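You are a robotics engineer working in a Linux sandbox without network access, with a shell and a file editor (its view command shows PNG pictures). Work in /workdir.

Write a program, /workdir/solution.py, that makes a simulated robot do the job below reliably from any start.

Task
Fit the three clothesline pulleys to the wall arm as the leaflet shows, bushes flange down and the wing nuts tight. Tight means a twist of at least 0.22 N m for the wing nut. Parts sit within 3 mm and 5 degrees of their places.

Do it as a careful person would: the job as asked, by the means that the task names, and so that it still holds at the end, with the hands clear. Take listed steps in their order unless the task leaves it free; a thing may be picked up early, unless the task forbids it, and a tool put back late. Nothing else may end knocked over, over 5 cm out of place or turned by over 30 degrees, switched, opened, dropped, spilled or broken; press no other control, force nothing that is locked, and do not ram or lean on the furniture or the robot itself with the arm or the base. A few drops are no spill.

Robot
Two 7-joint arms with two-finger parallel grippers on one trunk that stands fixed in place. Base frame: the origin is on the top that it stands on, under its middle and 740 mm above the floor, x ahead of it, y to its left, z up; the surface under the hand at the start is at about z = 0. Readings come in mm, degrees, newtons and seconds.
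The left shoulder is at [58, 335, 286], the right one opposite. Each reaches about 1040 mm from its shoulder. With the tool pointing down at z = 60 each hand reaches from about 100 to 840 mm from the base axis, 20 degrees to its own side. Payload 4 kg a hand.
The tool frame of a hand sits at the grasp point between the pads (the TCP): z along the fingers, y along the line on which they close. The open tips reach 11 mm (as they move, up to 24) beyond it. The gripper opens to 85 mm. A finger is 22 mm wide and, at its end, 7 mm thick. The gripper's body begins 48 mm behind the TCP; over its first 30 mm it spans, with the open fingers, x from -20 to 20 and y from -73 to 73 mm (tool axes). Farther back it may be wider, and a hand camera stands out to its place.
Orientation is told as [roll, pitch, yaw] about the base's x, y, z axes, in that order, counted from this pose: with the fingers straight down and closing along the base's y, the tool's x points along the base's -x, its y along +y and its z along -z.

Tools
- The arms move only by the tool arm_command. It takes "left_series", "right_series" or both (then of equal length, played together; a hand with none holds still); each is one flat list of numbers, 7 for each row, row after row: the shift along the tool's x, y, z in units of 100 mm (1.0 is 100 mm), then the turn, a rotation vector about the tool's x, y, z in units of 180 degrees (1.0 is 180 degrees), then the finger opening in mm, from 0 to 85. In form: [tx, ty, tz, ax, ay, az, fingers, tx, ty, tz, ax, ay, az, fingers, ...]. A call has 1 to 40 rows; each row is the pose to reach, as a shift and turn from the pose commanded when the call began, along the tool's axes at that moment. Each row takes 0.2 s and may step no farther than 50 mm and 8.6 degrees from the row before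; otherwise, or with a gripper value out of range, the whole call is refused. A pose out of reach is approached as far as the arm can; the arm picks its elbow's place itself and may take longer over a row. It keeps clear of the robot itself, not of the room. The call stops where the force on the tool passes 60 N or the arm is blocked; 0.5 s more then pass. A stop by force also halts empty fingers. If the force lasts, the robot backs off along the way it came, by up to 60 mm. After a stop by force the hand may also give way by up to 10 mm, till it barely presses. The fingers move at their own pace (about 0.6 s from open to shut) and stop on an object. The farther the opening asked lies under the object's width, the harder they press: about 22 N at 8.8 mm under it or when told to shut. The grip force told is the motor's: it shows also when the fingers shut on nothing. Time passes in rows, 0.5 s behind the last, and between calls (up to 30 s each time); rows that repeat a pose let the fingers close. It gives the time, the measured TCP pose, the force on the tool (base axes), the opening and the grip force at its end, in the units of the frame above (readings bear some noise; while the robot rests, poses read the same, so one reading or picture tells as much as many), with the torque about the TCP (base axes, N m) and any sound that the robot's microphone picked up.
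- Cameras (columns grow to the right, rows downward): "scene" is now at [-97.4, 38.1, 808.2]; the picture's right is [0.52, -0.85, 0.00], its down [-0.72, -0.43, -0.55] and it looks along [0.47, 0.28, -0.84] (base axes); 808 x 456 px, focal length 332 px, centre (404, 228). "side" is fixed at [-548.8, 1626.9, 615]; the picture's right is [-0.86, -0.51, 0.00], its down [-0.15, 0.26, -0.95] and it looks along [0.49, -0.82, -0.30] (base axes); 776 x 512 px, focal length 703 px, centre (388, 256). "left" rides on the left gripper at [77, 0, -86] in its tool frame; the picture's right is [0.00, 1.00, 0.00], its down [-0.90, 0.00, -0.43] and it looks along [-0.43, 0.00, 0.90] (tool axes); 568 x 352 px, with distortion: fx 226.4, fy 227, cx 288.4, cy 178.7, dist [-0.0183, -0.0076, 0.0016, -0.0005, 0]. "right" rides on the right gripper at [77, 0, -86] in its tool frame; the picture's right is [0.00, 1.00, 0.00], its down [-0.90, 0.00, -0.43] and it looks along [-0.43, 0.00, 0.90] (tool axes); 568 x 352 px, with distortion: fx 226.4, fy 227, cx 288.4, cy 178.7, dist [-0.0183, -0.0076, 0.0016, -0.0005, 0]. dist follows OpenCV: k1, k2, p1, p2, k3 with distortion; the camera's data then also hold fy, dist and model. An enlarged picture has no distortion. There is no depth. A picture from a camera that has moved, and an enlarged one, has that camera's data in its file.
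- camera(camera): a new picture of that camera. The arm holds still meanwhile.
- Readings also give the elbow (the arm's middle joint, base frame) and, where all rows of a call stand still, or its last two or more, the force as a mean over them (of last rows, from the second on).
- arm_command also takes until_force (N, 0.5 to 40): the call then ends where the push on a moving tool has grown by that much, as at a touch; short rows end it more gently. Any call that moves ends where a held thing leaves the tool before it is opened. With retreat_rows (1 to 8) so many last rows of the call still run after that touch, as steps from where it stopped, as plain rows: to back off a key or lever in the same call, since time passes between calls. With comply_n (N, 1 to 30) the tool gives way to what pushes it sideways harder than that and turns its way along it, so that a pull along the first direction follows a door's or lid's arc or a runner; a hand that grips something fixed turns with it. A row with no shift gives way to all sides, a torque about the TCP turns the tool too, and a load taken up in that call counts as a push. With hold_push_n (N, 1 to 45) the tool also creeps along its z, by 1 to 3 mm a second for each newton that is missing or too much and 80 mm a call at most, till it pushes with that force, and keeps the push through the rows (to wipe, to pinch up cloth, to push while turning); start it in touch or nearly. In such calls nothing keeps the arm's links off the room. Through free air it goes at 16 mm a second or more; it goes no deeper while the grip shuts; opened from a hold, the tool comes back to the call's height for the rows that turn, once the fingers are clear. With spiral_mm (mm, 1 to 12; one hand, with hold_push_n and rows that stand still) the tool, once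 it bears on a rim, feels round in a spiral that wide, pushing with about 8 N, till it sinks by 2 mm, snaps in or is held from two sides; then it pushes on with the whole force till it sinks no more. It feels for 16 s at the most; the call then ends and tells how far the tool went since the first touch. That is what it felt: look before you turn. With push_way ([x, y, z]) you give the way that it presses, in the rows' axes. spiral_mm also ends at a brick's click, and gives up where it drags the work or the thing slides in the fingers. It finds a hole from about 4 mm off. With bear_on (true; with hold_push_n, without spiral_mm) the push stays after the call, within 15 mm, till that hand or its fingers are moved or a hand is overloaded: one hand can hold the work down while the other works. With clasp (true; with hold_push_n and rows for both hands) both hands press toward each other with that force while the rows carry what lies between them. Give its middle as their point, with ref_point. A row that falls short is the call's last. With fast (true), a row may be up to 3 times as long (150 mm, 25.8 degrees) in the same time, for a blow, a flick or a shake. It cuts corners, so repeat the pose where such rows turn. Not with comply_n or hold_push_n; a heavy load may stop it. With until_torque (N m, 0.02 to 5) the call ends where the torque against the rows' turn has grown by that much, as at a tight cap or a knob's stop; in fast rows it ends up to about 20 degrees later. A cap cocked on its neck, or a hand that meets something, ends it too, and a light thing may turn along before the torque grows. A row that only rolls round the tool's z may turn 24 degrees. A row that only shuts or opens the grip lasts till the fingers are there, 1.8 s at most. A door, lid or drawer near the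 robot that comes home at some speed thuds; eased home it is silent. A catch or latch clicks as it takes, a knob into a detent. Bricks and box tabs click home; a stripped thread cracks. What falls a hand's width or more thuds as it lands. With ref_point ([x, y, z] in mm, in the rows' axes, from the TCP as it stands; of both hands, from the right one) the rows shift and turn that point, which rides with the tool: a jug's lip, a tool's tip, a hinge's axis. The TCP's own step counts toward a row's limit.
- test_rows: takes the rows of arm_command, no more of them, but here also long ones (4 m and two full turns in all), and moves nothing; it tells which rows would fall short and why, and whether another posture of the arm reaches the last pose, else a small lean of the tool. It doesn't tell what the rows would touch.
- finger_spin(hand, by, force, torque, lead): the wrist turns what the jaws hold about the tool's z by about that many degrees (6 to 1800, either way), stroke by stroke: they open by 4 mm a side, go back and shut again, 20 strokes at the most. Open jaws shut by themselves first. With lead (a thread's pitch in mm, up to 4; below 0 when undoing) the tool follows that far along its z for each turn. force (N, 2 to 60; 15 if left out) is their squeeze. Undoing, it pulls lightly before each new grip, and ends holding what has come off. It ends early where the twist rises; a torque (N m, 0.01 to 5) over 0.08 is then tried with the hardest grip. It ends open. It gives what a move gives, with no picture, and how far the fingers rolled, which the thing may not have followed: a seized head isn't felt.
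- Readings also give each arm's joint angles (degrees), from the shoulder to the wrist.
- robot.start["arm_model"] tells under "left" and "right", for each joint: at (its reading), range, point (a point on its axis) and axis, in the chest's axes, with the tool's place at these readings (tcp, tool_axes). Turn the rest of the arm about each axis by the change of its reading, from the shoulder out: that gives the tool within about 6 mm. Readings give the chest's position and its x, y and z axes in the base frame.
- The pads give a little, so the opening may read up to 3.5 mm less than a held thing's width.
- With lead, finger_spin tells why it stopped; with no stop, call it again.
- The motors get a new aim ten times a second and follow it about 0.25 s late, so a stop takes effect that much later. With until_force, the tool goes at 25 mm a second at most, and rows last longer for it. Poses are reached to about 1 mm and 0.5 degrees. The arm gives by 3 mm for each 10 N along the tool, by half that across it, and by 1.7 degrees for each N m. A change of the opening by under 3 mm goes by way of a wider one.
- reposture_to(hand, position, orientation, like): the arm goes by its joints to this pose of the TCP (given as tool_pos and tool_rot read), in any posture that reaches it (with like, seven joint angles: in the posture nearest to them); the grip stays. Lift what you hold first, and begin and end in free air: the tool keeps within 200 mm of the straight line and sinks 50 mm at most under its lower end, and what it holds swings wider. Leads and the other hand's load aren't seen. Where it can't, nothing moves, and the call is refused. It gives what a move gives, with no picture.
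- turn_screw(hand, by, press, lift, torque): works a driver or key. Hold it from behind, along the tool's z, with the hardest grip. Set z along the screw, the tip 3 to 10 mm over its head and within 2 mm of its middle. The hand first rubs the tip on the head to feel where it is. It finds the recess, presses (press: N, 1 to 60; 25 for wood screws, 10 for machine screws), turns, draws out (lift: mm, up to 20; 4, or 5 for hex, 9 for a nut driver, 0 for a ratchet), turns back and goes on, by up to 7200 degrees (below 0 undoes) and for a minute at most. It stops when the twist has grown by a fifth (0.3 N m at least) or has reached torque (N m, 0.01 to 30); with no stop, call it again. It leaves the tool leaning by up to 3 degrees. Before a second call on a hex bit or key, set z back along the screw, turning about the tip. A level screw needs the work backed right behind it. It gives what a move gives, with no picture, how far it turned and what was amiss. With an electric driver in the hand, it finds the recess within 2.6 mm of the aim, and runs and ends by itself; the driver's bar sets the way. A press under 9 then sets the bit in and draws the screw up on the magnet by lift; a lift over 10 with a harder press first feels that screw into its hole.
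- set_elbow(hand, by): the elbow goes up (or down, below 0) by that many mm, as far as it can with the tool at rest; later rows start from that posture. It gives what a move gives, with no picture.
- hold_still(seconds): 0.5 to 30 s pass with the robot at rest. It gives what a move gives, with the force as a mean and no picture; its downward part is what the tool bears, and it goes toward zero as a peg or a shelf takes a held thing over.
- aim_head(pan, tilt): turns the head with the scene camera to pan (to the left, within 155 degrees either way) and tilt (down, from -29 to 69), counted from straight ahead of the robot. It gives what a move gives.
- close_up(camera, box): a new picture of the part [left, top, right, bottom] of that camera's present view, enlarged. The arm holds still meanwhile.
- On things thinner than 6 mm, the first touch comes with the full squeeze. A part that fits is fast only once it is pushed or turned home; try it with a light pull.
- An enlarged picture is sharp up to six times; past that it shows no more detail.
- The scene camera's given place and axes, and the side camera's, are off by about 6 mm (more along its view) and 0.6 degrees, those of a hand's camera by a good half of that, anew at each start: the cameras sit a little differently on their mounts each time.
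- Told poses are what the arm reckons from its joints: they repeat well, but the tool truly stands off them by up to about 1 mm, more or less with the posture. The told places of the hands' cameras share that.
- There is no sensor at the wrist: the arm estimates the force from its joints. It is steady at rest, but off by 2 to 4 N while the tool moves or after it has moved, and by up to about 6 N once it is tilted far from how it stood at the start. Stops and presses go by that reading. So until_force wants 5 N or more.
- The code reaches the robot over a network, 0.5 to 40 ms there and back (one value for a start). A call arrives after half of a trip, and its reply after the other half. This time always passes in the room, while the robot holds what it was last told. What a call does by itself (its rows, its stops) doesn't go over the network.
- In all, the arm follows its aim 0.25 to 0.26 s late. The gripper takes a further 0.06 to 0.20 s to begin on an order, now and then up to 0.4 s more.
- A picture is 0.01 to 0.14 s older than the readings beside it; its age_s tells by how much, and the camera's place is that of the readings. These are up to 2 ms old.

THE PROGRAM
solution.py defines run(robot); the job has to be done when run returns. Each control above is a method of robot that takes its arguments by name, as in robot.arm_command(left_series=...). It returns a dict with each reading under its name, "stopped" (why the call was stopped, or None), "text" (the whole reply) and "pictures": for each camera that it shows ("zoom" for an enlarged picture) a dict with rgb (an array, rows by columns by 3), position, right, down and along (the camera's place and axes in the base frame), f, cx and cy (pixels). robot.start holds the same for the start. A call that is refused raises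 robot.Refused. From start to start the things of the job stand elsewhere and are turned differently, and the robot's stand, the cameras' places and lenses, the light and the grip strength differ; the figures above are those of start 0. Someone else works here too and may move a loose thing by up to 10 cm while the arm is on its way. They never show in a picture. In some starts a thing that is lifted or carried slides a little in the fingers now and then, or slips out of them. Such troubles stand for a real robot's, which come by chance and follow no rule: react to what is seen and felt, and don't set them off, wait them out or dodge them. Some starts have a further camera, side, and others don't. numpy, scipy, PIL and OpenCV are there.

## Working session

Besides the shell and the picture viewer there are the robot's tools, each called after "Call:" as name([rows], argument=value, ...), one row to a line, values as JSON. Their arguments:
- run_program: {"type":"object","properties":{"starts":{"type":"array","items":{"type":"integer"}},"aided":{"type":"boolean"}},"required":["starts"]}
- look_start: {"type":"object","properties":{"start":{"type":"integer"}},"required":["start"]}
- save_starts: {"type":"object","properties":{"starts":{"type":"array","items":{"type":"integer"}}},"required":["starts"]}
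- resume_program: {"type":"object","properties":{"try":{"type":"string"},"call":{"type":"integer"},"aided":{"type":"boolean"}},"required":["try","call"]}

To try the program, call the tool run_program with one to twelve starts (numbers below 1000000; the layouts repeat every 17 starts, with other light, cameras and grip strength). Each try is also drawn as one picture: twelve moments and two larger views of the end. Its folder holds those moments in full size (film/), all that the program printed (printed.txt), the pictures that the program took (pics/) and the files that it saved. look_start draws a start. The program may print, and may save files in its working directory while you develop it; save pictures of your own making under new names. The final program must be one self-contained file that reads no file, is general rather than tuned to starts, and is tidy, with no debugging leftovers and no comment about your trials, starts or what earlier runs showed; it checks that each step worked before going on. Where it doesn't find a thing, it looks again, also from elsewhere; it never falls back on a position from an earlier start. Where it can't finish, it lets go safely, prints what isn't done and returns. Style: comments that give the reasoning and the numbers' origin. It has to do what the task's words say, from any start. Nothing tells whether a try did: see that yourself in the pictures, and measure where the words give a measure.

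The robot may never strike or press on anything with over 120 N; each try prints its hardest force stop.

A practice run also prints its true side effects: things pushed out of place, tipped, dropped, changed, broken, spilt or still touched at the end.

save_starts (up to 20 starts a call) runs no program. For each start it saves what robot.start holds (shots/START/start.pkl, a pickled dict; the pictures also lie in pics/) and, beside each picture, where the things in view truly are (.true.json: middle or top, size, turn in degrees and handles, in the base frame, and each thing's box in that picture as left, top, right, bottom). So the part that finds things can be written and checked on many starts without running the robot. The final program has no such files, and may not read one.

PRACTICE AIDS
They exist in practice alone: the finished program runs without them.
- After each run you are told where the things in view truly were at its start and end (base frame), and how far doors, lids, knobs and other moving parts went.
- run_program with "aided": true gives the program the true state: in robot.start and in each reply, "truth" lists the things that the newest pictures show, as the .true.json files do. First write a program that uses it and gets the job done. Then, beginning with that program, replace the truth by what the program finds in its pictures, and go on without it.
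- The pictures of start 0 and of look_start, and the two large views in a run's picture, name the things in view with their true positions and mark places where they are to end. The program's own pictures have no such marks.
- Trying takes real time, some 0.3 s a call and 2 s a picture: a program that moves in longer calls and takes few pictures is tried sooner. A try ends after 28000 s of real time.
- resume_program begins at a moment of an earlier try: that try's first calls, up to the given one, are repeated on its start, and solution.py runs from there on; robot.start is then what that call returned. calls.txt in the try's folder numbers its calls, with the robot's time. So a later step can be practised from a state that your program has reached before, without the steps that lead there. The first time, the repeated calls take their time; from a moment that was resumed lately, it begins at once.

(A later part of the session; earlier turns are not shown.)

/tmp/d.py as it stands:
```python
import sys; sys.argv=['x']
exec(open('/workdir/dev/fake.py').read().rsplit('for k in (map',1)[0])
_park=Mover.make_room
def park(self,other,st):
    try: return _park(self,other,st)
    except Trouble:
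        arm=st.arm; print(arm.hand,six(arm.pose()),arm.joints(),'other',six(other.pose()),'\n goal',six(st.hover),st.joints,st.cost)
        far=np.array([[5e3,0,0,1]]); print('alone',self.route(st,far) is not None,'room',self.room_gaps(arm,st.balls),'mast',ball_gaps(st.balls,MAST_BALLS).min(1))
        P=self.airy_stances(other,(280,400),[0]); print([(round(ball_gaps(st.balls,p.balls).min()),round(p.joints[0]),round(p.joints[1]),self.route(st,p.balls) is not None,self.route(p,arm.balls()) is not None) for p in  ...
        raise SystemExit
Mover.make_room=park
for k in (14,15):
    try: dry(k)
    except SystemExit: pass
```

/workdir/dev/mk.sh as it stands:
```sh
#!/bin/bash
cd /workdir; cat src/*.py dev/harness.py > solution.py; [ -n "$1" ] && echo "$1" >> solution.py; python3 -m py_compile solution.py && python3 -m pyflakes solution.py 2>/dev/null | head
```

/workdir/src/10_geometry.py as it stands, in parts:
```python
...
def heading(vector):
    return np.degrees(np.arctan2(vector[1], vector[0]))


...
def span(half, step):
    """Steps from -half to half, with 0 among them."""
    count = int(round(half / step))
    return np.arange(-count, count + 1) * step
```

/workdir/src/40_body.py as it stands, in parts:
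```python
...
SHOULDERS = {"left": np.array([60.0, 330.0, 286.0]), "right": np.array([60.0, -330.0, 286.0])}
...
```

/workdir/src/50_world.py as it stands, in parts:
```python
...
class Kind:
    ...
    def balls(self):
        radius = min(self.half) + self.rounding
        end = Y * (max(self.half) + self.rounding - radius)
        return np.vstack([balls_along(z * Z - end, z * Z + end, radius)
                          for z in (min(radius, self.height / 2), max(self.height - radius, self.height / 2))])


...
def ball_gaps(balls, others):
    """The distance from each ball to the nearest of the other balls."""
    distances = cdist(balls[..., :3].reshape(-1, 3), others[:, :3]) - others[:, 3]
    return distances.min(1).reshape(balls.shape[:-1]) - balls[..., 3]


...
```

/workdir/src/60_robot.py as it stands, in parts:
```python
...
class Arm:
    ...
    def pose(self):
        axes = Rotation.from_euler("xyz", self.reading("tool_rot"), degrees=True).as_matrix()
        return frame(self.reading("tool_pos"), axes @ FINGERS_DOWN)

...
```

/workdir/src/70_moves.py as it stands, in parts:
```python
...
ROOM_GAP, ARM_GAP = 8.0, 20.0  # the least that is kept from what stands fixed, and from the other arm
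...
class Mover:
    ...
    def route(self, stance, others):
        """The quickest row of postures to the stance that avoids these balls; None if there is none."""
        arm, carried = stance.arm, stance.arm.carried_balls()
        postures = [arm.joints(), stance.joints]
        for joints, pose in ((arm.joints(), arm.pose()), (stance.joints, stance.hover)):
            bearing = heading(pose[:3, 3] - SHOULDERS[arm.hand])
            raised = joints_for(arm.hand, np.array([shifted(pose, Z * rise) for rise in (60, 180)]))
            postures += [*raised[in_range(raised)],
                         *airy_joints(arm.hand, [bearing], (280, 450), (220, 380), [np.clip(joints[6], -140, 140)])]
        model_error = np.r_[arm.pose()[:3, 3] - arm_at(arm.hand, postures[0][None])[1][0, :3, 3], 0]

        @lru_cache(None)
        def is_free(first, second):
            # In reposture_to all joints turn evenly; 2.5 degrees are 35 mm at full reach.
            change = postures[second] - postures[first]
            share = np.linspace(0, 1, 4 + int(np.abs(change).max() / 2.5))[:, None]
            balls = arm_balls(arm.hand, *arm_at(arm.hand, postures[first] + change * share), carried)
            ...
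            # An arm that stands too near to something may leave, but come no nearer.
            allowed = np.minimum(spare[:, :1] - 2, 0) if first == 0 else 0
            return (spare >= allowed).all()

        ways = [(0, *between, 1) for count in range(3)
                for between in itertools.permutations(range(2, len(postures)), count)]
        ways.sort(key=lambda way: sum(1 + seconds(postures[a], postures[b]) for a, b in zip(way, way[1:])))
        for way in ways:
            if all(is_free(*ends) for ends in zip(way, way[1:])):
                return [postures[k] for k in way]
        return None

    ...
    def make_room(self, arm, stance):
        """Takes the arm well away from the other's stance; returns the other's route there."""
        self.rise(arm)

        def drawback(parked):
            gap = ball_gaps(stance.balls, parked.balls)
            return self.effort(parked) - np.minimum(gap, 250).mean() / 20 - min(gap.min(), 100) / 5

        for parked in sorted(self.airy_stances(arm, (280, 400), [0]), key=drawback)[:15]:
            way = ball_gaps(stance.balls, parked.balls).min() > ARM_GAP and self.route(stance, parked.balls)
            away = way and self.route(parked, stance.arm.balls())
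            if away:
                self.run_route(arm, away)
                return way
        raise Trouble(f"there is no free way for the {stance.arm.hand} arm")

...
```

```bash
cd /workdir && sed -i 's/MAST_BALLS).min(1))/MAST_BALLS).min())/' /tmp/d.py && python3 /tmp/d.py 2>&1 | cut -c1-900
```

```text
right [ 422.52 -160.95  380.    180.      0.     25.  ] [25.   11.77 -0.   79.78  0.   88.46  0.  ] other [ 177.45   -6.42  114.23 -180.      0.   -133.  ] 
 goal [221.33 383.78 113.27 180.    -5.   105.  ] [76.25 69.43 -0.   22.81 -2.42 83.38 28.94] 1.046158980381
alone True room -106.0 mast 126.46736647291516
[(52, 150, 3, True, False), (43, 150, -5, True, False), (60, 150, 18, True, False), (58, 150, 12, True, False), (26, 100, -5, True, True), (28, 100, 18, True, True), (26, 100, 12, True, True), (25, 50, 12, False, True), (17, 25, -5, False, True), (19, 25, 12, False, True), (15, 0, -5, False, True), (50, -75, 3, True, False), (50, -75, -5, True, False), (51, -100, 3, True, False), (46, -100, -5, True, False), (56, -100, 18, True, False), (54, -100, 12, True, False), (53, -125, 3, True, False), (42, -125, -5, True, False), (60, -125, 18, True, False), (59, -125, 12, True, False), (53, -150, 3, True, False), (41, -150, -5, True, False), (60, -150, 18, True, False), (60, -150, 12, True, False)]
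right [ 156.77  322.28  127.16 -180.     17.     15.  ] [ 74.75  66.97  -0.    28.05 -14.66  93.61 -59.57] other [422.52 499.05 220.   180.    -0.    25.  ] 
 goal [ 15.97 183.71 127.16 180.    17.   -19.  ] [ 85.1   35.9    0.    94.52 -22.58  47.61 -89.06] 5.341466642888275
alone False room -106.0 mast 77.5775704525763
[(61, 150, 3, False, False), (61, 150, -5, False, False), (59, 150, 18, False, False), (61, 150, 12, False, False), (30, 50, 18, False, True), (46, 50, 12, False, True), (61, 25, 3, False, False), (61, 25, -5, False, False), (49, 25, 18, False, False), (57, 25, 12, False, True), (61, 0, 3, False, False), (61, 0, -5, False, False), (61, 0, 18, False, False), (61, 0, 12, False, True), (61, -25, 3, False, True), (61, -25, -5, False, True), (61, -25, 18, False, True), (61, -25, 12, False, True), (61, -50, 3, False, True), (61, -50, -5, False, True), (61, -50, 18, False, True), (61, -50, 12, False, True), (61, -75, 3, False, True), (61, -75, -5, False, True), (61, -75, 18, False, True), (61, -75, 12, False, True), (61, -100, 3, False, True), (61, -100, -5, False, True), (61, -100, 18, False, True), (61, -100, 12, False, True), (61, -125, 3, False, True), (61, -125, -5, False, True), (61, -125
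```

```bash
cd /workdir && python3 - <<'EOF'
def sub(path, old, new):
    s=open(path).read(); assert s.count(old)==1,(path,old,s.count(old)); open(path,'w').write(s.replace(old,new))
p='src/70_moves.py'
sub(p,'''            bearing = heading(pose[:3, 3] - SHOULDERS[arm.hand])
''','''            bearings = heading(pose[:3, 3] - SHOULDERS[arm.hand]) + span(20, 20)
''')
sub(p,'[bearing], (280, 450)','bearings, (280, 450)')
sub(p,'''            if all(is_free(*ends) for ends in zip(way, way[1:])):''','''            if is_free(*way[-2:]) and all(is_free(*ends) for ends in zip(way, way[1:])):''')
sub(p,'''key=drawback)[:15]:
            way = ball_gaps(stance.balls, parked.balls).min() > ARM_GAP and self.route(stance, parked.balls)
            away = way and self.route(parked, stance.arm.balls())
            if away:
''','''key=drawback):
            away = ball_gaps(stance.balls, parked.balls).min() > ARM_GAP and self.route(parked, stance.arm.balls())
            way = away and self.route(stance, parked.balls)
            if way:
''')
EOF
(timeout 280 python3 dev/fake.py 5 9 10 > /tmp/a.txt 2>&1 &  timeout 280 python3 dev/fake.py 14 15 16 > /tmp/b.txt 2>&1; wait); cat /tmp/a.txt /tmp/b.txt | cut -c1-220 | uniq -c | tail -40; dev/mk.sh "TRUE_BLOBS=True; STOP=lambda job: time.time()-_T0>420"
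```

```text
      1 5 robot 412 s, 57 repost, cpu 11 bL-5 bL-17 bL-33> . bR . sR . . sL . sR-5 . gR-5 . gR . . gL-5 wR . . TR0(4) wR-5 . TR0(0) wR-17 . . TR11(53)
      1 9 robot 449 s, 57 repost, cpu 18 bR . . bR-10 bR-40 .> . bR sR . sL5 . sL-33> sL gL gL gL-10 . wL TL0(0) wL TL0(0) . wR . TR0(0)
      1 10 robot 372 s, 46 repost, cpu 9 bL . bR-10 bL-25 . sL-5 sL-5 . sR . gR . gR gR10 . wR TR0(0) wR . . TR7(41) . wL TL0(0)
      6 Trying anew: there is no free way for the right arm.
      1 14 robot 497 s, 78 repost, cpu 69 . bR . bR-5 bL-5 . sL-5 sL . sR5 . . . .> . sR . .> . sR . .> . sR . .> . sR . gR . . gR5 . . gL-5 . wL TL0(0) wR . . TR0(12) . wL-10 TL0(7)
      1 15 robot 389 s, 56 repost, cpu 11 . bR . bR . bR-17 . . sR10 . . sL-5 sL-17 . gL-5 gR . gR . wR . . TR0(12) wR5 . . TR0(17) . wL-5 . . TR0(0)
      1 16 robot 376 s, 44 repost, cpu 12 bL bL bL17 . sL sL sL-17 gL . gL-5 gR10 . wR . TR0(0) wR TR0(0) . wR-17 . . TR0(14)
```

Call:
run_program(starts=[0], aided=true)

```text
start 0: the program ran to its end; ended at 262 s after 169 calls; force stops 0; side effects: none; picture: runs/014_start0/film.png
truly, at the start (base frame, mm): wall arm middle [347.0, 150.0, 40.0], turned -85.0 degrees; flanged bush middle [230.0, 282.0, 12.0], turned 63.0 degrees; pulley sheave middle [348.0, 453.0, 9.0], turned -9.0 degrees; line guard middle [187.0, -103.0, 18.0], turned 0.0 degrees; flanged bush middle [142.0, 301.0, 12.0], turned 128.0 degrees; pulley sheave middle [193.0, 619.0, 9.0], turned 165.0 degrees; line guard middle [596.0, -91.0, 18.0], turned -62.0 degrees; flanged bush middle [507.0, 620.0, 12.0], turned 145.0 degrees; pulley sheave middle [386.0, 561.0, 9.0], turned -45.0 degrees; line guard middle [273.0, -241.0, 18.0], turned 129.0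 degrees; wing nut middle [195.0, -216.0, 11.0], turned 161.0 degrees; wing nut middle [457.0, -3.0, 11.0], turned 179.0 degrees; wing nut middle [418.0, -70.0, 11.0], turned -129.0 degrees; leaflet middle [616.0, 226.0, 133.0], turned -91.0 degrees
truly, at the end (base frame, mm): wall arm middle [347.0, 150.0, 40.0], turned -85.0 degrees; flanged bush middle [349.0, 128.0, 28.0], turned 68.0 degrees; pulley sheave middle [350.0, 128.0, 28.0], turned -18.0 degrees; line guard middle [187.0, -103.0, 18.0], turned 0.0 degrees; flanged bush middle [358.0, 22.0, 28.0], turned 134.0 degrees; pulley sheave middle [193.0, 619.0, 9.0], turned 165.0 degrees; line guard middle [596.0, -91.0, 18.0], turned -62.0 degrees; flanged bush middle [340.0, 232.0, 28.0], turned 72.0 degrees; pulley sheave middle [358.0, 23.0, 28.0], turned 170.0 degrees; line guard middle [273.0, -241.0, 18.0], turned 129.0 degrees; wing nut middle [195.0, -216.0, 11.0], turned 161.0 degrees; wing nut middle [457.0, -3.0, 11.0], turned 179.0 degrees; wing nut middle [418.0, -70.0, 11.0], turned -129.0 degrees; leaflet middle [616.0, 226.0, 133.0], turned -91.0 degrees
[169 t262] end real 425 cpu 38
```

```bash
cd /workdir/runs/014_start0 && grep -v '^   [0-9]' log.txt | cut -c1-190 | head -120
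```

```text
STEP at call 0 real 0 cpu 0 [0, 0, 0] [array([0., 0., 0.]), array([0., 0., 0.])] loose 0
FIND_ROOM
  find_table -> (0.54036415, [320. 200.   0.   0.   0.   0.]) 0.1s
  find_leaflet -> (0.916179, [522.   230.     0.     0.     0.    -0.62]) 0.6s
  find_deck -> (0.974077, [342.5 126.5   0.    0.    0.  -86.5]) 1.8s
STEP at call 8 real 16 cpu 3 [0, 0, 0] [array([0., 0., 0.]), array([0., 0., 0.])] loose 0
MEASURE_LEAFLET
TRAVEL stance(left [ 586.   85.  380.  180.    0. -145.] q[ 25.  41.   0.  32.  -0. 106. 120.] cost 2.3)
  find_leaflet -> (0.65149206, [514.5  228.5    0.     0.     0.    -0.62]) 0.0s
STEP at call 11 real 28 cpu 5 [0, 0, 0] [array([0., 0., 0.]), array([0., 0., 0.])] loose 0
MEASURE_WALL_ARM
TRAVEL stance(left [ 433. -114.  380. -180.    0. -170.] q[ 50.  41.  -0.  32.   0. 106. 120.] cost 0.0)
MAKE_ROOM right stance(left [ 433. -114.  380. -180.    0. -170.] q[ 50.  41.  -0.  32.   0. 106. 120.] cost 0.0)
  make_room -> (arr(7,), arr(7,)) 2.4s
  find_deck -> (0.9562813, [348.48 124.23   0.     0.     0.   -85.  ]) 0.2s
  locate wall arm 0.85 [344.1 150.1   0.2   0.    0.  -84.9] moved [-2.3  3.4  0.2] true [347.0, 150.0] z0.0 yaw -85.0 tilt 0 0.1s
  locate wall arm 0.60 [346.3 126.2   0.2  -0.    0.   95.1] moved [ -0.7 -15.4   0.2] true [347.0, 150.0] z0.0 yaw -85.0 tilt 0 0.0s
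STEP at call 16 real 50 cpu 10 [0, 0, 0] [array([0., 0., 0.]), array([0., 0., 0.])] loose 0
SEARCH bush
TRAVEL stance(left [ 336.    1.  380. -180.    0. -170.] q[ 50.  16.   0.  74.  -0.  90. 120.] cost 0.0)
SCAN left
  kinds_by_colour -> (guard) 0.0s
  locate line guard 0.64 [ 272.6 -245.9    0.8   -0.1   -0.2  -51.2] moved [0.7 1.8 0.8] true [273.0, -241.0] z0.0 yaw 129.0 tilt 0 0.5s
  identify -> guard[ 273. -246.    0.  -51.] 0.5s
  kinds_by_colour -> (sheave, wing nut) 0.0s
  locate pulley sheave 0.87 [384.3 562.6   0.   -0.   -0.   -2.9] moved [-1.3  2.2  0. ] true [386.0, 561.0] z0.0 yaw -45.0 tilt 0 0.1s
  locate wing nut 0.34 [385.9 570.2  -0.   -0.1  -0.  -64.1] moved [ 0.3  9.8 -0. ] true [457.0, -3.0] z0.0 yaw 179.0 tilt 0 0.3s
  identify -> sheave[384. 563.   0.   0.] 0.4s
  kinds_by_colour -> (sheave, wing nut) 0.0s
  locate pulley sheave 0.90 [345.5 453.3   0.8   0.1  -0.    3.8] moved [-1.6  1.   0.8] true [348.0, 453.0] z0.0 yaw -9.0 tilt 0 0.1s
  locate wing nut 0.29 [346.8 460.1   0.1  -0.    0.  -59.7] moved [-0.3  7.8  0.1] true [457.0, -3.0] z0.0 yaw 179.0 tilt 0 0.3s
  identify -> sheave[346. 453.   0.   0.] 0.4s
  kinds_by_colour -> (guard) 0.0s
  locate line guard 0.63 [597.9 -93.4   0.7   0.1  -0.1 -61.4] moved [-4.6 -0.4  0.7] true [596.0, -91.0] z0.0 yaw -62.0 tilt 0 0.5s
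  identify -> guard[598. -93.   0. -61.] 0.5s
  kinds_by_colour -> (guard) 0.0s
  locate line guard 0.70 [ 184.7 -106.2    0.6    0.2    0.    -0.1] moved [ 0.1 -0.1  0.6] true [187.0, -103.0] z0.0 yaw 0.0 tilt 0 0.5s
  identify -> guard[ 185. -106.    0.   -0.] 0.5s
  kinds_by_colour -> (sheave, wing nut) 0.0s
  locate pulley sheave 0.11 [ 186.2 -231.5    0.     0.    -0.     0. ] moved [ -7.8 -14.5   0. ] true [348.0, 453.0] z0.0 yaw -9.0 tilt 0 0.1s
  locate wing nut 0.74 [ 193.4 -220.6    0.2    0.     0.1   71.9] moved [-0.6 -3.6  0.2] true [195.0, -216.0] z0.0 yaw 161.0 tilt 0 0.3s
  identify -> wing nut[ 193. -221.    0.   72.] 0.4s
  kinds_by_colour -> (bush) 0.0s
  locate flanged bush 0.85 [505.9 622.4   0.1  -0.1  -0.1  -1.4] moved [-1.8 -0.3  0.1] true [507.0, 620.0] z0.0 yaw 145.0 tilt 0 0.1s
  identify -> bush[506. 622.   0.   0.] 0.1s
  kinds_by_colour -> (bush) 0.0s
  locate flanged bush 0.88 [138.9 300.2   0.1  -0.1  -0.    2.4] moved [-2.9 -2.9  0.1] true [142.0, 301.0] z0.0 yaw 128.0 tilt 0 0.1s
  identify -> bush[139. 300.   0.   0.] 0.1s
  kinds_by_colour -> (sheave, wing nut) 0.0s
  locate pulley sheave 0.10 [416.4 -71.8  -0.    0.    0.    0. ] moved [-1.8 -2.1 -0. ] true [348.0, 453.0] z0.0 yaw -9.0 tilt 0 0.1s
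  locate wing nut 0.69 [418.3 -72.5   0.1   0.   -0.1 -39. ] moved [ 0.1 -2.8  0.1] true [418.0, -70.0] z0.0 yaw -129.0 tilt 0 0.3s
  identify -> wing nut[418. -73.   0. -39.] 0.4s
  kinds_by_colour -> (bush) 0.0s
  locate flanged bush 0.83 [227.5 281.3   0.1  -0.1  -0.    2.3] moved [-1.7 -2.4  0.1] true [230.0, 282.0] z0.0 yaw 63.0 tilt 0 0.1s
  identify -> bush[227. 281.   0.   0.] 0.1s
  kinds_by_colour -> (sheave, wing nut) 0.0s
  locate pulley sheave 0.08 [459.2  -7.4  -0.   -0.    0.    0. ] moved [ 1.9 -3.9 -0. ] true [348.0, 453.0] z0.0 yaw -9.0 tilt 0 0.1s
  locate wing nut 0.73 [457.8  -5.1   0.1  -0.    0.   90.2] moved [ 0.5 -1.5  0.1] true [457.0, -3.0] z0.0 yaw 179.0 tilt 0 0.3s
  identify -> wing nut[458.  -5.   0.  90.] 0.4s
  kinds_by_colour -> (sheave, wing nut) 0.0s
  locate pulley sheave 0.02 [203.5 577.    0.    0.   -0.   -0. ] moved [-5.5 -6.2  0. ] true [193.0, 619.0] z0.0 yaw 165.0 tilt 0 0.1s
  locate wing nut 0.07 [209.7 582.3  -0.   -0.    0.  -34.7] moved [ 0.6 -1.  -0. ] true [457.0, -3.0] z0.0 yaw 179.0 tilt 0 0.3s
  identify -> None 0.3s
  kinds_by_colour -> (sheave, wing nut) 0.0s
  locate pulley sheave 0.09 [434.  565.6  -0.   -0.   -0.    0. ] moved [13.7 -0.1 -0. ] true [386.0, 561.0] z0.0 yaw -45.0 tilt 0 0.1s
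  locate wing nut 0.18 [411.5 552.4  -0.   -0.    0.   -3.4] moved [ -8.9 -13.3  -0. ] true [457.0, -3.0] z0.0 yaw 179.0 tilt 0 0.3s
  identify -> None 0.4s
PLAN bush
  plan -> (bush[506. 622.   0.   0.], 0, (left, 0), (left, 0)) 2.7s
CALIBRATE left
TRAVEL stance(left [418. -73. 107. 180.   0. 171.] q[ 48.  42.  -0.  83.   0.  55. 141.] cost 0.0)
  locate wing nut 0.68 [416.4 -70.9   3.2   0.1  -0.3 -38.6] moved [-1.9  1.6  3.2] true [418.0, -70.0] z0.0 yaw -129.0 tilt 0 0.2s
  locate wing nut 0.76 [417.3 -72.2   3.8   0.1   0.1 -38.8] moved [-1.   0.3  3.8] true [418.0, -70.0] z0.0 yaw -129.0 tilt 0 0.2s
  locate wing nut 0.72 [419.  -70.9   4.1  -0.    0.1 -38.9] moved [0.7 1.6 4.1] true [418.0, -70.0] z0.0 yaw -129.0 tilt 0 0.2s
STEP at call 41 real 103 cpu 20 [0, 0, 0] [array([ 0.1, -0.4,  3.9]), array([0., 0., 0.])] loose 11
SEARCH bush
PLAN bush
  plan -> (bush[506. 622.   0.   0.], 0, (left, 0), (left, 0)) 2.7s
PICK left bush[506. 622.   0.   0.] 0
TRAVEL stance(left [506. 622.  31. 180.   0. -45.] q[-33.  41.   0.  84.  -0.  56.  78.] cost 0.0)
SCAN left
  kinds_by_colour -> (sheave, wing nut) 0.0s
  locate pulley sheave 0.19 [198.4 617.5   0.    0.   -0.   -0. ] moved [ 4.8 10.   0. ] true [193.0, 619.0] z0.0 yaw 165.0 tilt 0 0.1s
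  locate wing nut 0.18 [197.9 603.2  -0.    0.    0.  -71.7] moved [ 4.3 -4.3 -0. ] true [457.0, -3.0] z0.0 yaw 179.0 tilt 0 0.3s
  identify -> None 0.3s
  kinds_by_colour -> (bush) 0.0s
  locate flanged bush 0.88 [506.2 619.9   0.2  -0.   -0.   -0. ] moved [ 0.1 -1.4  0.2] true [507.0, 620.0] z0.0 yaw 145.0 tilt 0 0.1s
  identify -> bush[506. 620.   0.   0.] 0.1s
  kinds_by_colour -> (sheave, wing nut) 0.0s
  locate pulley sheave 0.06 [378.9 545.1  -0.   -0.   -0.    0. ] moved [-5.7 15.9 -0. ] true [386.0, 561.0] z0.0 yaw -45.0 tilt 0 0.1s
  locate wing nut 0.23 [375.8 542.6   0.   -0.   -0.   85.2] moved [-8.8 13.4  0. ] true [457.0, -3.0] z0.0 yaw 179.0 tilt 0 0.3s
  identify -> None 0.3s
MOUNT left 0
TRAVEL stance(left [ 337.  232.   47. -180.    0. -115.] q[ 11.  16.  -0. 128.   0.  36. 104.] cost 4.3)
  locate wall arm 0.82 [346.7 148.5   0.4  -0.    0.  -84.9] moved [ 2.6 -1.5  0.2] true [347.0, 150.0] z0.0 yaw -85.0 tilt 0 0.1s
  locate stud 0.65 [339.5 230.9   0.    0.1   0.  -84.9] moved [0.2 0.3 0. ] true [347.0, 150.0] z0.0 yaw -85.0 tilt 0 0.1s
REFIT_LOAD left
  locate flanged bush 0.81 [354.2 272.4  96.2   0.3   0.1  68.7] moved [-1.6 -0.5  0.1] true [355.0, 273.0] z96.0 yaw 76.0 tilt 0 0.1s
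  locate flanged bush 0.80 [354.1 272.   96.9   0.3  -0.2  65.3] moved [-1.7 -0.9  0.8] true [355.0, 273.0] z96.0 yaw 76.0 tilt 0 0.2s
  locate flanged bush 0.82 [339.9 230.2  16.1  -0.2  -0.   65.3] moved [ 0.4 -0.7  0.1] true [340.0, 232.0] z16.0 yaw 72.0 tilt 0 0.1s
STEP at call 66 real 166 cpu 24 [1, 0, 0] [array([ 0.1, -0.4,  3.9]), array([0., 0., 0.])] loose 10
SEARCH bush
PLAN bush
  plan -> (bush[227. 281.   0.   0.], 1, (right, 0), (right, 0)) 1.9s
CALIBRATE right
TRAVEL stance(right [ 185. -106.  107.  180.    0.   -0.] q[ 61.  15.   0. 137.  -0.  28. -61.] cost 0.0)
  locate line guard 0.74 [ 189.9 -100.7    2.9   -0.2   -0.    -0.5] moved [5.2 5.4 2.9] true [187.0, -103.0] z0.0 yaw 0.0 tilt 0 0.2s
  locate line guard 0.68 [184.  -99.8   2.1   0.2  -0.3  -0.7] moved [-0.7  6.4  2.1] true [187.0, -103.0] z0.0 yaw 0.0 tilt 0 0.2s
  locate line guard 0.70 [ 183.5 -105.6    2.1   -0.    -0.2   -0.4] moved [-1.1  0.6  2.1] true [187.0, -103.0] z0.0 yaw 0.0 tilt 0 0.2s
STEP at call 75 real 185 cpu 27 [1, 0, 0] [array([ 0.1, -0.4,  3.9]), array([2.5, 1.9, 3.5])] loose 10
SEARCH bush
PLAN bush
  plan -> (bush[227. 281.   0.   0.], 1, (right, 0), (right, 0)) 1.6s
PICK right bush[227. 281.   0.   0.] 0
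TRAVEL stance(right [227. 281.  31. 180.   0.  90.] q[75. 54. -0. 56.  0. 70. 15.] cost 0.0)
MAKE_ROOM left stance(right [227. 281.  31. 180.   0.  90.] q[75. 54. -0. 56.  0. 70. 15.] cost 0.0)
  make_room -> (arr(7,), arr(7,)) 0.0s
SCAN right
  kinds_by_colour -> (bush) 0.0s
  locate flanged bush 0.77 [229.9 281.6  -0.1   0.    0.    0.3] moved [-0.2  1.  -0.1] true [230.0, 282.0] z0.0 yaw 63.0 tilt 0 0.1s
```

```bash
cd /workdir && ls && wc -l src/*.py dev/*.py && cat dev/mk.sh && ls runs | tail -20
```

```text
__pycache__
dev
pics
runs
shots
solution.py
src
start0
tmp
   100 src/10_geometry.py
   132 src/20_shapes.py
   234 src/30_vision.py
   112 src/40_body.py
   154 src/50_world.py
   169 src/60_robot.py
   184 src/70_moves.py
    85 src/75_finding.py
   219 src/80_survey.py
   316 src/90_job.py
    54 dev/base0.py
    12 dev/dbg.py
    30 dev/e1.py
    12 dev/e10.py
    28 dev/e2.py
    25 dev/e3.py
    17 dev/e4.py
    15 dev/e5.py
    13 dev/e6.py
     6 dev/e7.py
    17 dev/e8.py
    21 dev/e9.py
    43 dev/fake.py
    65 dev/geo.py
    57 dev/geo2.py
   101 dev/harness.py
    31 dev/ik1.py
    15 dev/ik2.py
    28 dev/lay.py
    26 dev/shapefit.py
    12 dev/sheet.py
    14 dev/t1.py
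    50 dev/t10.py
    29 dev/t11.py
     9 dev/t12.py
    16 dev/t2.py
     8 dev/t3.py
    19 dev/t4.py
    17 dev/t5.py
    12 dev/t6.py
    18 dev/t7.py
     7 dev/t8.py
    11 dev/t9.py
    59 dev/vis0.py
    54 dev/x0.py
    17 dev/x1.py
  2673 total
#!/bin/bash
cd /workdir; cat src/*.py dev/harness.py > solution.py; [ -n "$1" ] && echo "$1" >> solution.py; python3 -m py_compile solution.py && python3 -m pyflakes solution.py 2>/dev/null | head
002_start0
003_start0
004_start0
005_start0
006_start0
007_start0
008_start0
009_start0
010_start0
011_start0
012_start0
012_start1
012_start13
012_start2
012_start6
012_start8
014_start0
```

```bash
cd /workdir && cat src/10_geometry.py src/20_shapes.py
```

```text
import itertools
from collections import namedtuple
from dataclasses import dataclass
from functools import lru_cache

import cv2
import numpy as np
from scipy.optimize import least_squares, linear_sum_assignment
from scipy.spatial.distance import cdist
from scipy.spatial.transform import Rotation

# ---------------------------------------------------------------------------
# Frames. A pose is a 4 x 4 matrix; lengths are in mm and angles in degrees.
# ---------------------------------------------------------------------------

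X, Y, Z = np.eye(3)
FINGERS_DOWN = np.diag([-1.0, 1.0, -1.0])  # the tool's axes at roll = pitch = yaw = 0


def frame(position=(0, 0, 0), axes=None):
    pose = np.eye(4)
    pose[:3, 3] = position
    if axes is not None:
        pose[:3, :3] = axes
    return pose


def turn(vector):
    """The rotation matrix of a rotation vector."""
    return Rotation.from_rotvec(vector, degrees=True).as_matrix()


def turn_of(axes):
    """The rotation vector of a rotation matrix."""
    return Rotation.from_matrix(axes).as_rotvec(degrees=True)


def apply(pose, points):
    return np.asarray(points, float) @ pose[:3, :3].T + pose[:3, 3]


def inverse(pose):
    return frame(-pose[:3, :3].T @ pose[:3, 3], pose[:3, :3].T)


def shifted(pose, by):
    return frame(pose[:3, 3] + by, pose[:3, :3])


def upright(x, y, z=0.0, yaw=0.0):
    return frame((x, y, z), turn(yaw * Z))


def turned_about(pose, pivot, vector):
    """The pose after a turn about an axis through the pivot."""
    rotation = turn(vector)
    return frame(pivot - rotation @ pivot, rotation) @ pose


def levelled(pose):
    """The pose with its z set upright by the shortest turn."""
    axis = unit(np.cross(pose[:3, 2], Z))
    return turned_about(pose, pose[:3, 3], axis * tilt(pose))


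def tilt(pose):
    return angle_between(pose[:3, 2], Z)


def heading(vector):
    return np.degrees(np.arctan2(vector[1], vector[0]))


def angle_between(a, b):
    return np.degrees(np.arccos(np.clip(unit(a) @ unit(b), -1, 1)))


def wrapped(angle, period=360.0):
    return (angle + period / 2) % period - period / 2


def length(vectors):
    return np.linalg.norm(vectors, axis=-1)


def unit(vectors):
    return vectors / np.maximum(length(vectors)[..., None], 1e-9)


def apart(a, b):
    """The distance between two poses as seen from above."""
    return length(a[:2, 3] - b[:2, 3])


def span(half, step):
    """Steps from -half to half, with 0 among them."""
    count = int(round(half / step))
    return np.arange(-count, count + 1) * step


# ---------------------------------------------------------------------------
# Solid models of the things, for fitting their edges to pictures.
# ---------------------------------------------------------------------------


def in_polygon(polygon, a, b):
    inside = np.zeros(a.shape, bool)
    for (a0, b0), (a1, b1) in zip(polygon, np.roll(polygon, -1, 0)):
        if b0 != b1:
            inside ^= ((b0 > b) != (b1 > b)) & (a < a0 + (b - b0) * (a1 - a0) / (b1 - b0))
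    return inside


def line_points(start, end, spacing):
    """Points along a line and its direction at each."""
    count = max(1, int(length(end - start) / spacing))
    share = (np.arange(count)[:, None] + 0.5) / count
    return start + (end - start) * share, np.tile(unit(end - start), (count, 1))


class Turned:
    """A body turned about z, from its (radius, height) profile, outer side rising."""

    def __init__(self, profile, spacing=1.0):
        self.profile = np.array(profile, float)
        self.spacing = spacing

    def contains(self, points):
        return in_polygon(self.profile, length(points[..., :2]), points[..., 2])

    def edges(self, eye):
        for (r, z), (next_r, next_z) in zip(self.profile, np.roll(self.profile, -1, 0)):
            angle = np.linspace(0, 2 * np.pi, int(2 * np.pi * r / self.spacing), endpoint=False)
            outward = np.c_[np.cos(angle), np.sin(angle), 0 * angle]
            yield outward * r + z * Z, np.cross(Z, outward)
            if next_z - z > 2:
                # The outline of a cone lies where its tangent plane holds the eye.
                cosine = (r + (next_r - r) * (eye[2] - z) / (next_z - z)) / length(eye[:2])
                if abs(cosine) < 1:
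                    for side in (-1, 1):
                        way = turn((heading(eye) + side * np.degrees(np.arccos(cosine))) * Z) @ X
                        yield line_points(way * r + z * Z, way * next_r + next_z * Z, self.spacing)


class Slab:
    """A convex (y, z) outline drawn out along x, with its edges rounded by a radius."""

    def __init__(self, outline, x_range, rounding=0.0, spacing=1.0):
        self.outline = np.array(outline, float)
        self.x_range = x_range
        self.rounding = rounding
        self.spacing = spacing
        corners = np.c_[np.zeros(len(outline)), self.outline]
        sides = list(zip(corners, np.roll(corners, -1, 0)))
        normals = [unit(np.cross(b - a, X)) for a, b in sides]
        normals = [n * np.sign(n @ (a - corners.mean(0))) for n, (a, _) in zip(normals, sides)]
        low, high = x_range[0] * X, x_range[1] * X
        self.creases = []  # the ends of each edge and the normals of its two faces
        for k, (a, b) in enumerate(sides):
            self.creases += [(a + low, b + low, normals[k], -X), (a + high, b + high, normals[k], X),
                             (a + low, a + high, normals[k], normals[k - 1])]

    def contains(self, points):
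        # The core alone counts, or the slab would hide its own rounded outline.
        margin = self.rounding / 2
        inside = (points[..., 0] > self.x_range[0] + margin) & (points[..., 0] < self.x_range[1] - margin)
        for start, _, normal, _ in self.creases[::3]:
            inside &= (points - start) @ normal < -margin
        return inside

    def edges(self, eye):
        for start, end, first, second in self.creases:
            sight = eye - (start + end) / 2
            faces_seen = int(sight @ first > 0) + int(sight @ second > 0)
            # A rounded edge is sharp in a picture only where it is the outline.
            if faces_seen == 1 or (faces_seen == 2 and not self.rounding):
                outward = unit(np.cross(end - start, sight))
                outward *= np.sign(outward @ (first + second))
                inset = self.rounding * (outward - (first + second) / (1 + first @ second))
                trim = unit(end - start) * self.rounding
                yield line_points(start + trim + inset, end - trim + inset, self.spacing)


def block(x_range, y_range, z_range, **options):
    (y0, y1), (z0, z1) = y_range, z_range
    return Slab([(y0, z0), (y1, z0), (y1, z1), (y0, z1)], x_range, **options)


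class Shape:
    """Solids that make up one thing, each of them hiding the others' edges."""

    def __init__(self, *solids, bore=0.0):
        self.solids = solids
        self.bore = bore  # the radius of a hole along z through all of them

    def hides(self, points, eye):
        # Sight lines are sampled finely next to the point and coarsely farther off.
        line = points[:, None] + unit(eye - points)[:, None] * np.geomspace(0.5, 110, 64)[:, None]
        solid = np.any([solid.contains(line) for solid in self.solids], 0)
        return (solid & (length(line[..., :2]) >= self.bore)).any(1)

    def edges(self, eye):
        pieces = [piece for solid in self.solids for piece in solid.edges(eye)]
        points, tangents = (np.vstack(column) for column in zip(*pieces))
        seen = ~self.hides(points, eye)
        return points[seen], tangents[seen]


# All sizes below were measured on enlarged pictures of the things. Each part's frame has
# its origin under its bore and z along the bore; a guard's legs and a nut's wings lie along y.
BUSH = Shape(Turned([(4.4, 0), (12, 0), (12, 3), (7.5, 3), (7.5, 23), (6.5, 24), (4.4, 24)]))
SHEAVE = Shape(Turned([(7.9, 1.2), (9.1, 0), (24, 0), (24, 4), (19, 9), (24, 14), (24, 18),
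                       (9.1, 18), (7.9, 16.8)], spacing=1.5))
GUARD = Shape(block((-13.9, 13.9), (-31, 31), (31.4, 36)),
              block((-13.6, 13.6), (-31.2, -27.7), (0, 34), rounding=1.0),
              block((-13.6, 13.6), (27.7, 31.2), (0, 34), rounding=1.0),
              Turned([(4.77, 36)], spacing=0.4), Turned([(4.77, 31.4)], spacing=0.4), bore=4.77)
WING = [(6, 10.9), (7, 3), (12.7, 3.6), (20.4, 13.9), (19.9, 17.9), (18.6, 21.3), (12.2, 21.1)]
NUT = Shape(Turned([(4.3, 0), (9.55, 0), (7.86, 11), (4.3, 11)], spacing=0.6),
            Slab(WING, (-2, 2), rounding=0.7),
            Slab([(-y, z) for y, z in WING], (-2, 2), rounding=0.7))

# The wall arm's frame lies on the table under the middle stud, x away from the wall plate.
STUD_X = (-105.0, 0.0, 105.0)
DECK_Z, STUD_TOP_Z = 16.0, 55.0
WALL_ARM = Shape(block((-180, 140), (-27, 27), (0, DECK_Z), spacing=4),
                 block((-185, -180), (-45, 45), (0, 80), spacing=4))
# A stud is plain up to z = 39.5 and bright above, where its thread is.
STUD = Shape(Turned([(0, DECK_Z), (3.9, DECK_Z), (3.9, 39.5), (3.9, 53.5), (2.8, STUD_TOP_Z),
                     (0, STUD_TOP_Z)], spacing=0.6))
```

```bash
cd /workdir && cat src/30_vision.py
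```

```text
# ---------------------------------------------------------------------------
# Fitting a model to a picture: a coarse search on a grid, then least squares.
# ---------------------------------------------------------------------------


class Sight:
    """What a camera takes in from a pose (x right, y down, z along the view)."""

    def __init__(self, pose, f, centre, size):
        self.pose, self.f, self.centre, self.size = pose, f, centre, size
        self.eye = pose[:3, 3]
        self.blocked = np.zeros(size[::-1], np.uint8)

    def depth(self, points):
        return (points - self.eye) @ self.pose[:3, 2]

    def pixels_per_mm(self, points):
        return self.f / np.maximum(self.depth(points), 1.0)

    def project(self, points):
        return (points - self.eye) @ self.pose[:3, :2] * self.pixels_per_mm(points)[..., None] + self.centre

    def on_level(self, pixels, z):
        """Where the sight lines of these pixels come down to the height z."""
        local = (np.asarray(pixels, float) - self.centre) / self.f
        rays = local @ self.pose[:3, :2].T + self.pose[:3, 2]
        return self.eye + rays * (z - self.eye[2]) / np.minimum(rays[..., 2:], -1e-3)

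    def shows(self, pixels, margin=0.0):
        return np.all((pixels >= margin) & (pixels <= self.size - 1 - margin), -1)

    def sees(self, points, margin=0.0):
        """Whether the points, and margin mm round them, are in the picture and not blocked."""
        free = cv2.distanceTransform(np.pad(1 - self.blocked, 1), cv2.DIST_L2, 3)
        column, row = np.clip(self.project(points).round() + 1, 0, self.size + 1).astype(int).T
        return free[row, column].T > margin * self.pixels_per_mm(points)

    def block(self, points):
        """Marks what the hull of these points covers as not to be looked at."""
        ahead = points[self.depth(points) > 10]
        if len(ahead) > 2:
            cv2.fillConvexPoly(self.blocked, cv2.convexHull(self.project(ahead).round().astype(np.int32)), 1)

    def block_balls(self, balls):
        # The balls' outlines are widened by a sixth, to fill the notches between them.
        balls = balls[length(balls[:, :3] - self.eye) > 1.5 * balls[:, 3]]
        rays = unit(balls[:, None, :3] - self.eye)
        across = unit(np.cross(rays, self.pose[:3, 1]))
        angles = np.linspace(0, 2 * np.pi, 12, endpoint=False)[:, None]
        rings = across * np.cos(angles) + np.cross(rays, across) * np.sin(angles)
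        for outline in balls[:, None, :3] + rings * balls[:, None, 3:] * 7 / 6:
            self.block(outline)


class View(Sight):
    """An undistorted picture. mounting is the camera's true pose, seen from its told one."""

    def __init__(self, picture, mounting=np.eye(4)):
        self.rgb = picture["rgb"]
        axes = np.c_[picture["right"], picture["down"], picture["along"]]
        self.told = frame(picture["position"], Rotation.from_matrix(axes).as_matrix())
        centre = np.array([picture["cx"], picture["cy"]]) - 0.5  # as an array index
        super().__init__(self.told @ mounting, picture["f"], centre, np.array(self.rgb.shape[1::-1]))
        # The root evens out the strength of edges between light and shade.
        self.tone = 16 * np.sqrt(self.rgb.astype(np.float32) + 8)
        self.smooth = cv2.GaussianBlur(self.tone, (0, 0), 1.0)
        self.fields = {}

    def levels(self):
        """The logarithms of red, green and blue: shade and colour cast only add to these."""
        return np.log(cv2.GaussianBlur(self.rgb.astype(np.float32), (0, 0), 0.8) + 8)

    def sample(self, image, points):
        """The image's values at rows of points; NaN where these are not seen."""
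        image = np.where(self.blocked, np.nan, image).astype(np.float32)
        return cv2.remap(image, self.project(points).astype(np.float32), None, cv2.INTER_LINEAR, borderValue=np.nan)

    def normals(self, points, tangents):
        """The pixels of edge points and the normals of their edges in the picture."""
        pixels = self.project(points)
        along = unit(self.project(points + 0.1 * tangents) - pixels)
        return pixels, np.stack([-along[..., 1], along[..., 0]], -1)

    def edge_field(self, coarseness):
        """The way edges run at each pixel, as cosine and sine of twice their normal's angle.

        Any clear edge counts about 1, so that glare and shadow weigh no more than a faint
        outline. The picture is shrunk by about the coarseness, which is returned as well.
        """
        shrink = 2 ** (max(0, round(2 * np.log2(coarseness))) / 2)
        if shrink not in self.fields:
            small = cv2.resize(self.tone, None, fx=1 / shrink, fy=1 / shrink, interpolation=cv2.INTER_AREA)
            small = cv2.GaussianBlur(small, (0, 0), 0.7)
            gx, gy = (cv2.Sobel(small, cv2.CV_32F, *order, scale=1 / 8) for order in ((1, 0), (0, 1)))
            xx, yy, xy = (gx * gx).sum(2), (gy * gy).sum(2), (gx * gy).sum(2)
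            # 4 tone steps a pixel is a few times the cameras' grain.
            field = np.dstack([xx - yy, 2 * xy]) / (xx + yy + 4.0 ** 2)[..., None]
            self.fields[shrink] = np.pad(field, ((1, 1), (1, 1), (0, 0)))
        return self.fields[shrink], shrink

    def support(self, points, tangents, shifts, coarseness):
        """How well the picture bears out these edges (0 to 1), for each shift of them."""
        field, shrink = self.edge_field(coarseness)
        _, normal = self.normals(points, tangents)
        wanted = np.c_[normal[:, 0] ** 2 - normal[:, 1] ** 2, 2 * normal[:, 0] * normal[:, 1]]
        pixels = (self.project(points + shifts[:, None]) + 0.5) / shrink + 0.5
        found = cv2.remap(field, pixels.astype(np.float32), None, cv2.INTER_LINEAR)
        return (found * wanted).sum(2).mean(1)

    def nearest_edges(self, pixels, normals, reach):
        """The offset along each normal to the likeliest edge, and how clear that is (0 to 1)."""
        offsets = span(reach + 1, 0.5)
        line = pixels[:, None] + normals[:, None] * offsets[:, None]
        beside = np.c_[-normals[:, 1], normals[:, 0]][:, None]
        tone = sum(cv2.remap(self.smooth, (line + k * beside).astype(np.float32), None, cv2.INTER_LINEAR)
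                   for k in (-1.5, 0, 1.5)) / 3
        slope = length(tone[:, 2:] - tone[:, :-2])
        before, here, after = slope[:, :-2], slope[:, 1:-1], slope[:, 2:]
        offsets = offsets[2:-2]
        clearness = here ** 2 / (here ** 2 + 5.0 ** 2) * ((here >= before) & (here >= after))
        best = np.arange(len(pixels)), (clearness * np.exp(-0.7 * (offsets / reach) ** 2)).argmax(1)
        bend = np.minimum(before[best] - 2 * here[best] + after[best], -1e-6)
        peak = offsets[best[1]] + 0.25 * np.clip((before[best] - after[best]) / bend, -1, 1)
        return peak, clearness[best] * self.shows(pixels, reach + 2)


def edges_in_view(view, shape, pose, screens=()):
    """The shape's edges (in its own frame) that none of the (shape, pose) screens hides."""
    points, tangents = shape.edges(apply(inverse(pose), view.eye))
    seen = view.sees(apply(pose, points))
    for screen, place in screens:
        back = inverse(place)
        seen &= ~screen.hides(apply(back @ pose, points), apply(back, view.eye))
    return points[seen], tangents[seen]


def search(view, shape, poses, shifts, step, screens=()):
    """The best (support, pose) among the poses, each tried at all shifts, which lie step apart."""
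    best = (0.0, poses[0])
    for pose in poses:
        points, tangents = edges_in_view(view, shape, pose, screens)
        if len(points) < 10:
            continue
        keep = slice(None, None, 1 + len(points) // 250)
        support = view.support(apply(pose, points[keep]), tangents[keep] @ pose[:3, :3].T, shifts,
                               0.6 * step * view.pixels_per_mm(pose[:3, 3]))
        if support.max() > best[0]:
            best = (support.max(), shifted(pose, shifts[support.argmax()]))
    return best


def grid(step, *half_vectors):
    """All shifts, step apart, within plus and minus each of the vectors."""
    lines = [span(length(half), step)[:, None] * unit(np.asarray(half, float)) for half in half_vectors]
    return np.array([sum(parts) for parts in itertools.product(*lines)])


def refine(view, shape, pose, leeway, screens=(), axes=np.eye(3), reach=0.8):
    """Draws the shape's edges onto the picture's; returns (support, pose).

    leeway holds the expected errors of the given pose: three shifts and three turns in axes.
    reach is how far off (mm) an edge is first looked for.
    """
    def moved(change):
        return frame(pose[:3, 3] + axes @ change[:3], turn(axes @ change[3:]) @ pose[:3, :3])

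    change = np.zeros(6)
    scale = view.pixels_per_mm(pose[:3, 3])
    for share in (1.0, 0.7, 0.5, 0.3, 0.2):
        pixel_reach = max(2.0, reach * scale * share)
        now = moved(change)
        points, tangents = edges_in_view(view, shape, now, screens)
        if len(points) < 10:
            return 0.0, pose
        pixels, normals = view.normals(apply(now, points), tangents @ now[:3, :3].T)
        offsets, clearness = view.nearest_edges(pixels, normals, pixel_reach)
        targets = pixels + normals * offsets[:, None]

        def misses(trial):
            return ((view.project(apply(moved(trial), points)) - targets) * normals).sum(1)

        for _ in range(4):
            miss = misses(change)
            slopes = np.stack([(misses(change + 0.01 * k) - miss) / 0.01 for k in np.eye(6)], 1)
            # Neighbours err together, so all points count as 20 measurements of 0.3 pixels.
            weight = clearness / (1 + (3 * miss / pixel_reach) ** 2) * 20 / len(points) / 0.3 ** 2
            firmness = 1 / np.square(leeway)
            change = change - np.linalg.solve(slopes.T * weight @ slopes + np.diag(firmness),
                                              slopes.T @ (weight * miss) + firmness * change)
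    now = moved(change)
    support = view.support(apply(now, points), tangents @ now[:3, :3].T, np.zeros((1, 3)), 0.2 * scale)
    return support[0], now


def locate(view, shape, pose, shifts, leeway, turns=0 * Z, screens=(), axes=np.eye(3)):
    """Finds the shape within plus and minus the shift vectors and the turn; returns (support, pose)."""
    step = max(length(shifts[0]) / 8, 1 / view.pixels_per_mm(pose[:3, 3]))
    turn_step = 8.0
    for _ in range(2):
        poses = [turned_about(pose, pose[:3, 3], unit(turns) * angle) for angle in span(length(turns), turn_step)]
        _, pose = search(view, shape, poses, grid(step, *shifts), step, screens)
        shifts, turns = unit(np.array(shifts)) * step, unit(turns) * turn_step * 2 / 3
        step, turn_step = step / 3, turn_step / 3
    return refine(view, shape, pose, leeway, screens, axes, reach=max(0.8, 6 * step))


def find_outline(view, image, outline, contrast, yaws, places, band):
    """Finds a flat outline within which the image is higher by about the contrast than outside.

    It is tried at all yaws and places, by points that lie band mm to either side of it.
    Returns (score from -1 to 1, pose).
    """
    sides = list(zip(outline, np.roll(outline, -1, 0)))
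    spacing = sum(length(b - a) for a, b in sides) / 64
    points, tangents = (np.vstack(column) for column in zip(*[line_points(a, b, spacing) for a, b in sides]))
    outward = np.cross(tangents, unit(np.cross(outline[1] - outline[0], outline[2] - outline[1])))

    def best_of(yaws, places, band):
        found = []
        for yaw in yaws:
            inner, outer = (view.sample(image, (points + side * band * outward) @ turn(yaw * Z).T + places[:, None])
                            for side in (-1, 1))
            scores = np.nansum(np.clip((inner - outer) / contrast, -1, 1), 1) / len(points)
            found.append((scores.max(), yaw, places[scores.argmax()]))
        return max(found, key=lambda entry: entry[0])

    score, yaw, place = best_of(yaws, places, band)
    for share in (1 / 2, 1 / 4):
        step, yaw_step = band * share / 2, (yaws[1] - yaws[0]) * share / 2
        score, yaw, place = best_of(yaw + span(6 * yaw_step, yaw_step), place + grid(step, 6 * step * X, 6 * step * Y),
                                    max(band * share, 2 / view.pixels_per_mm(place)))
    return score, upright(*place, yaw)
```

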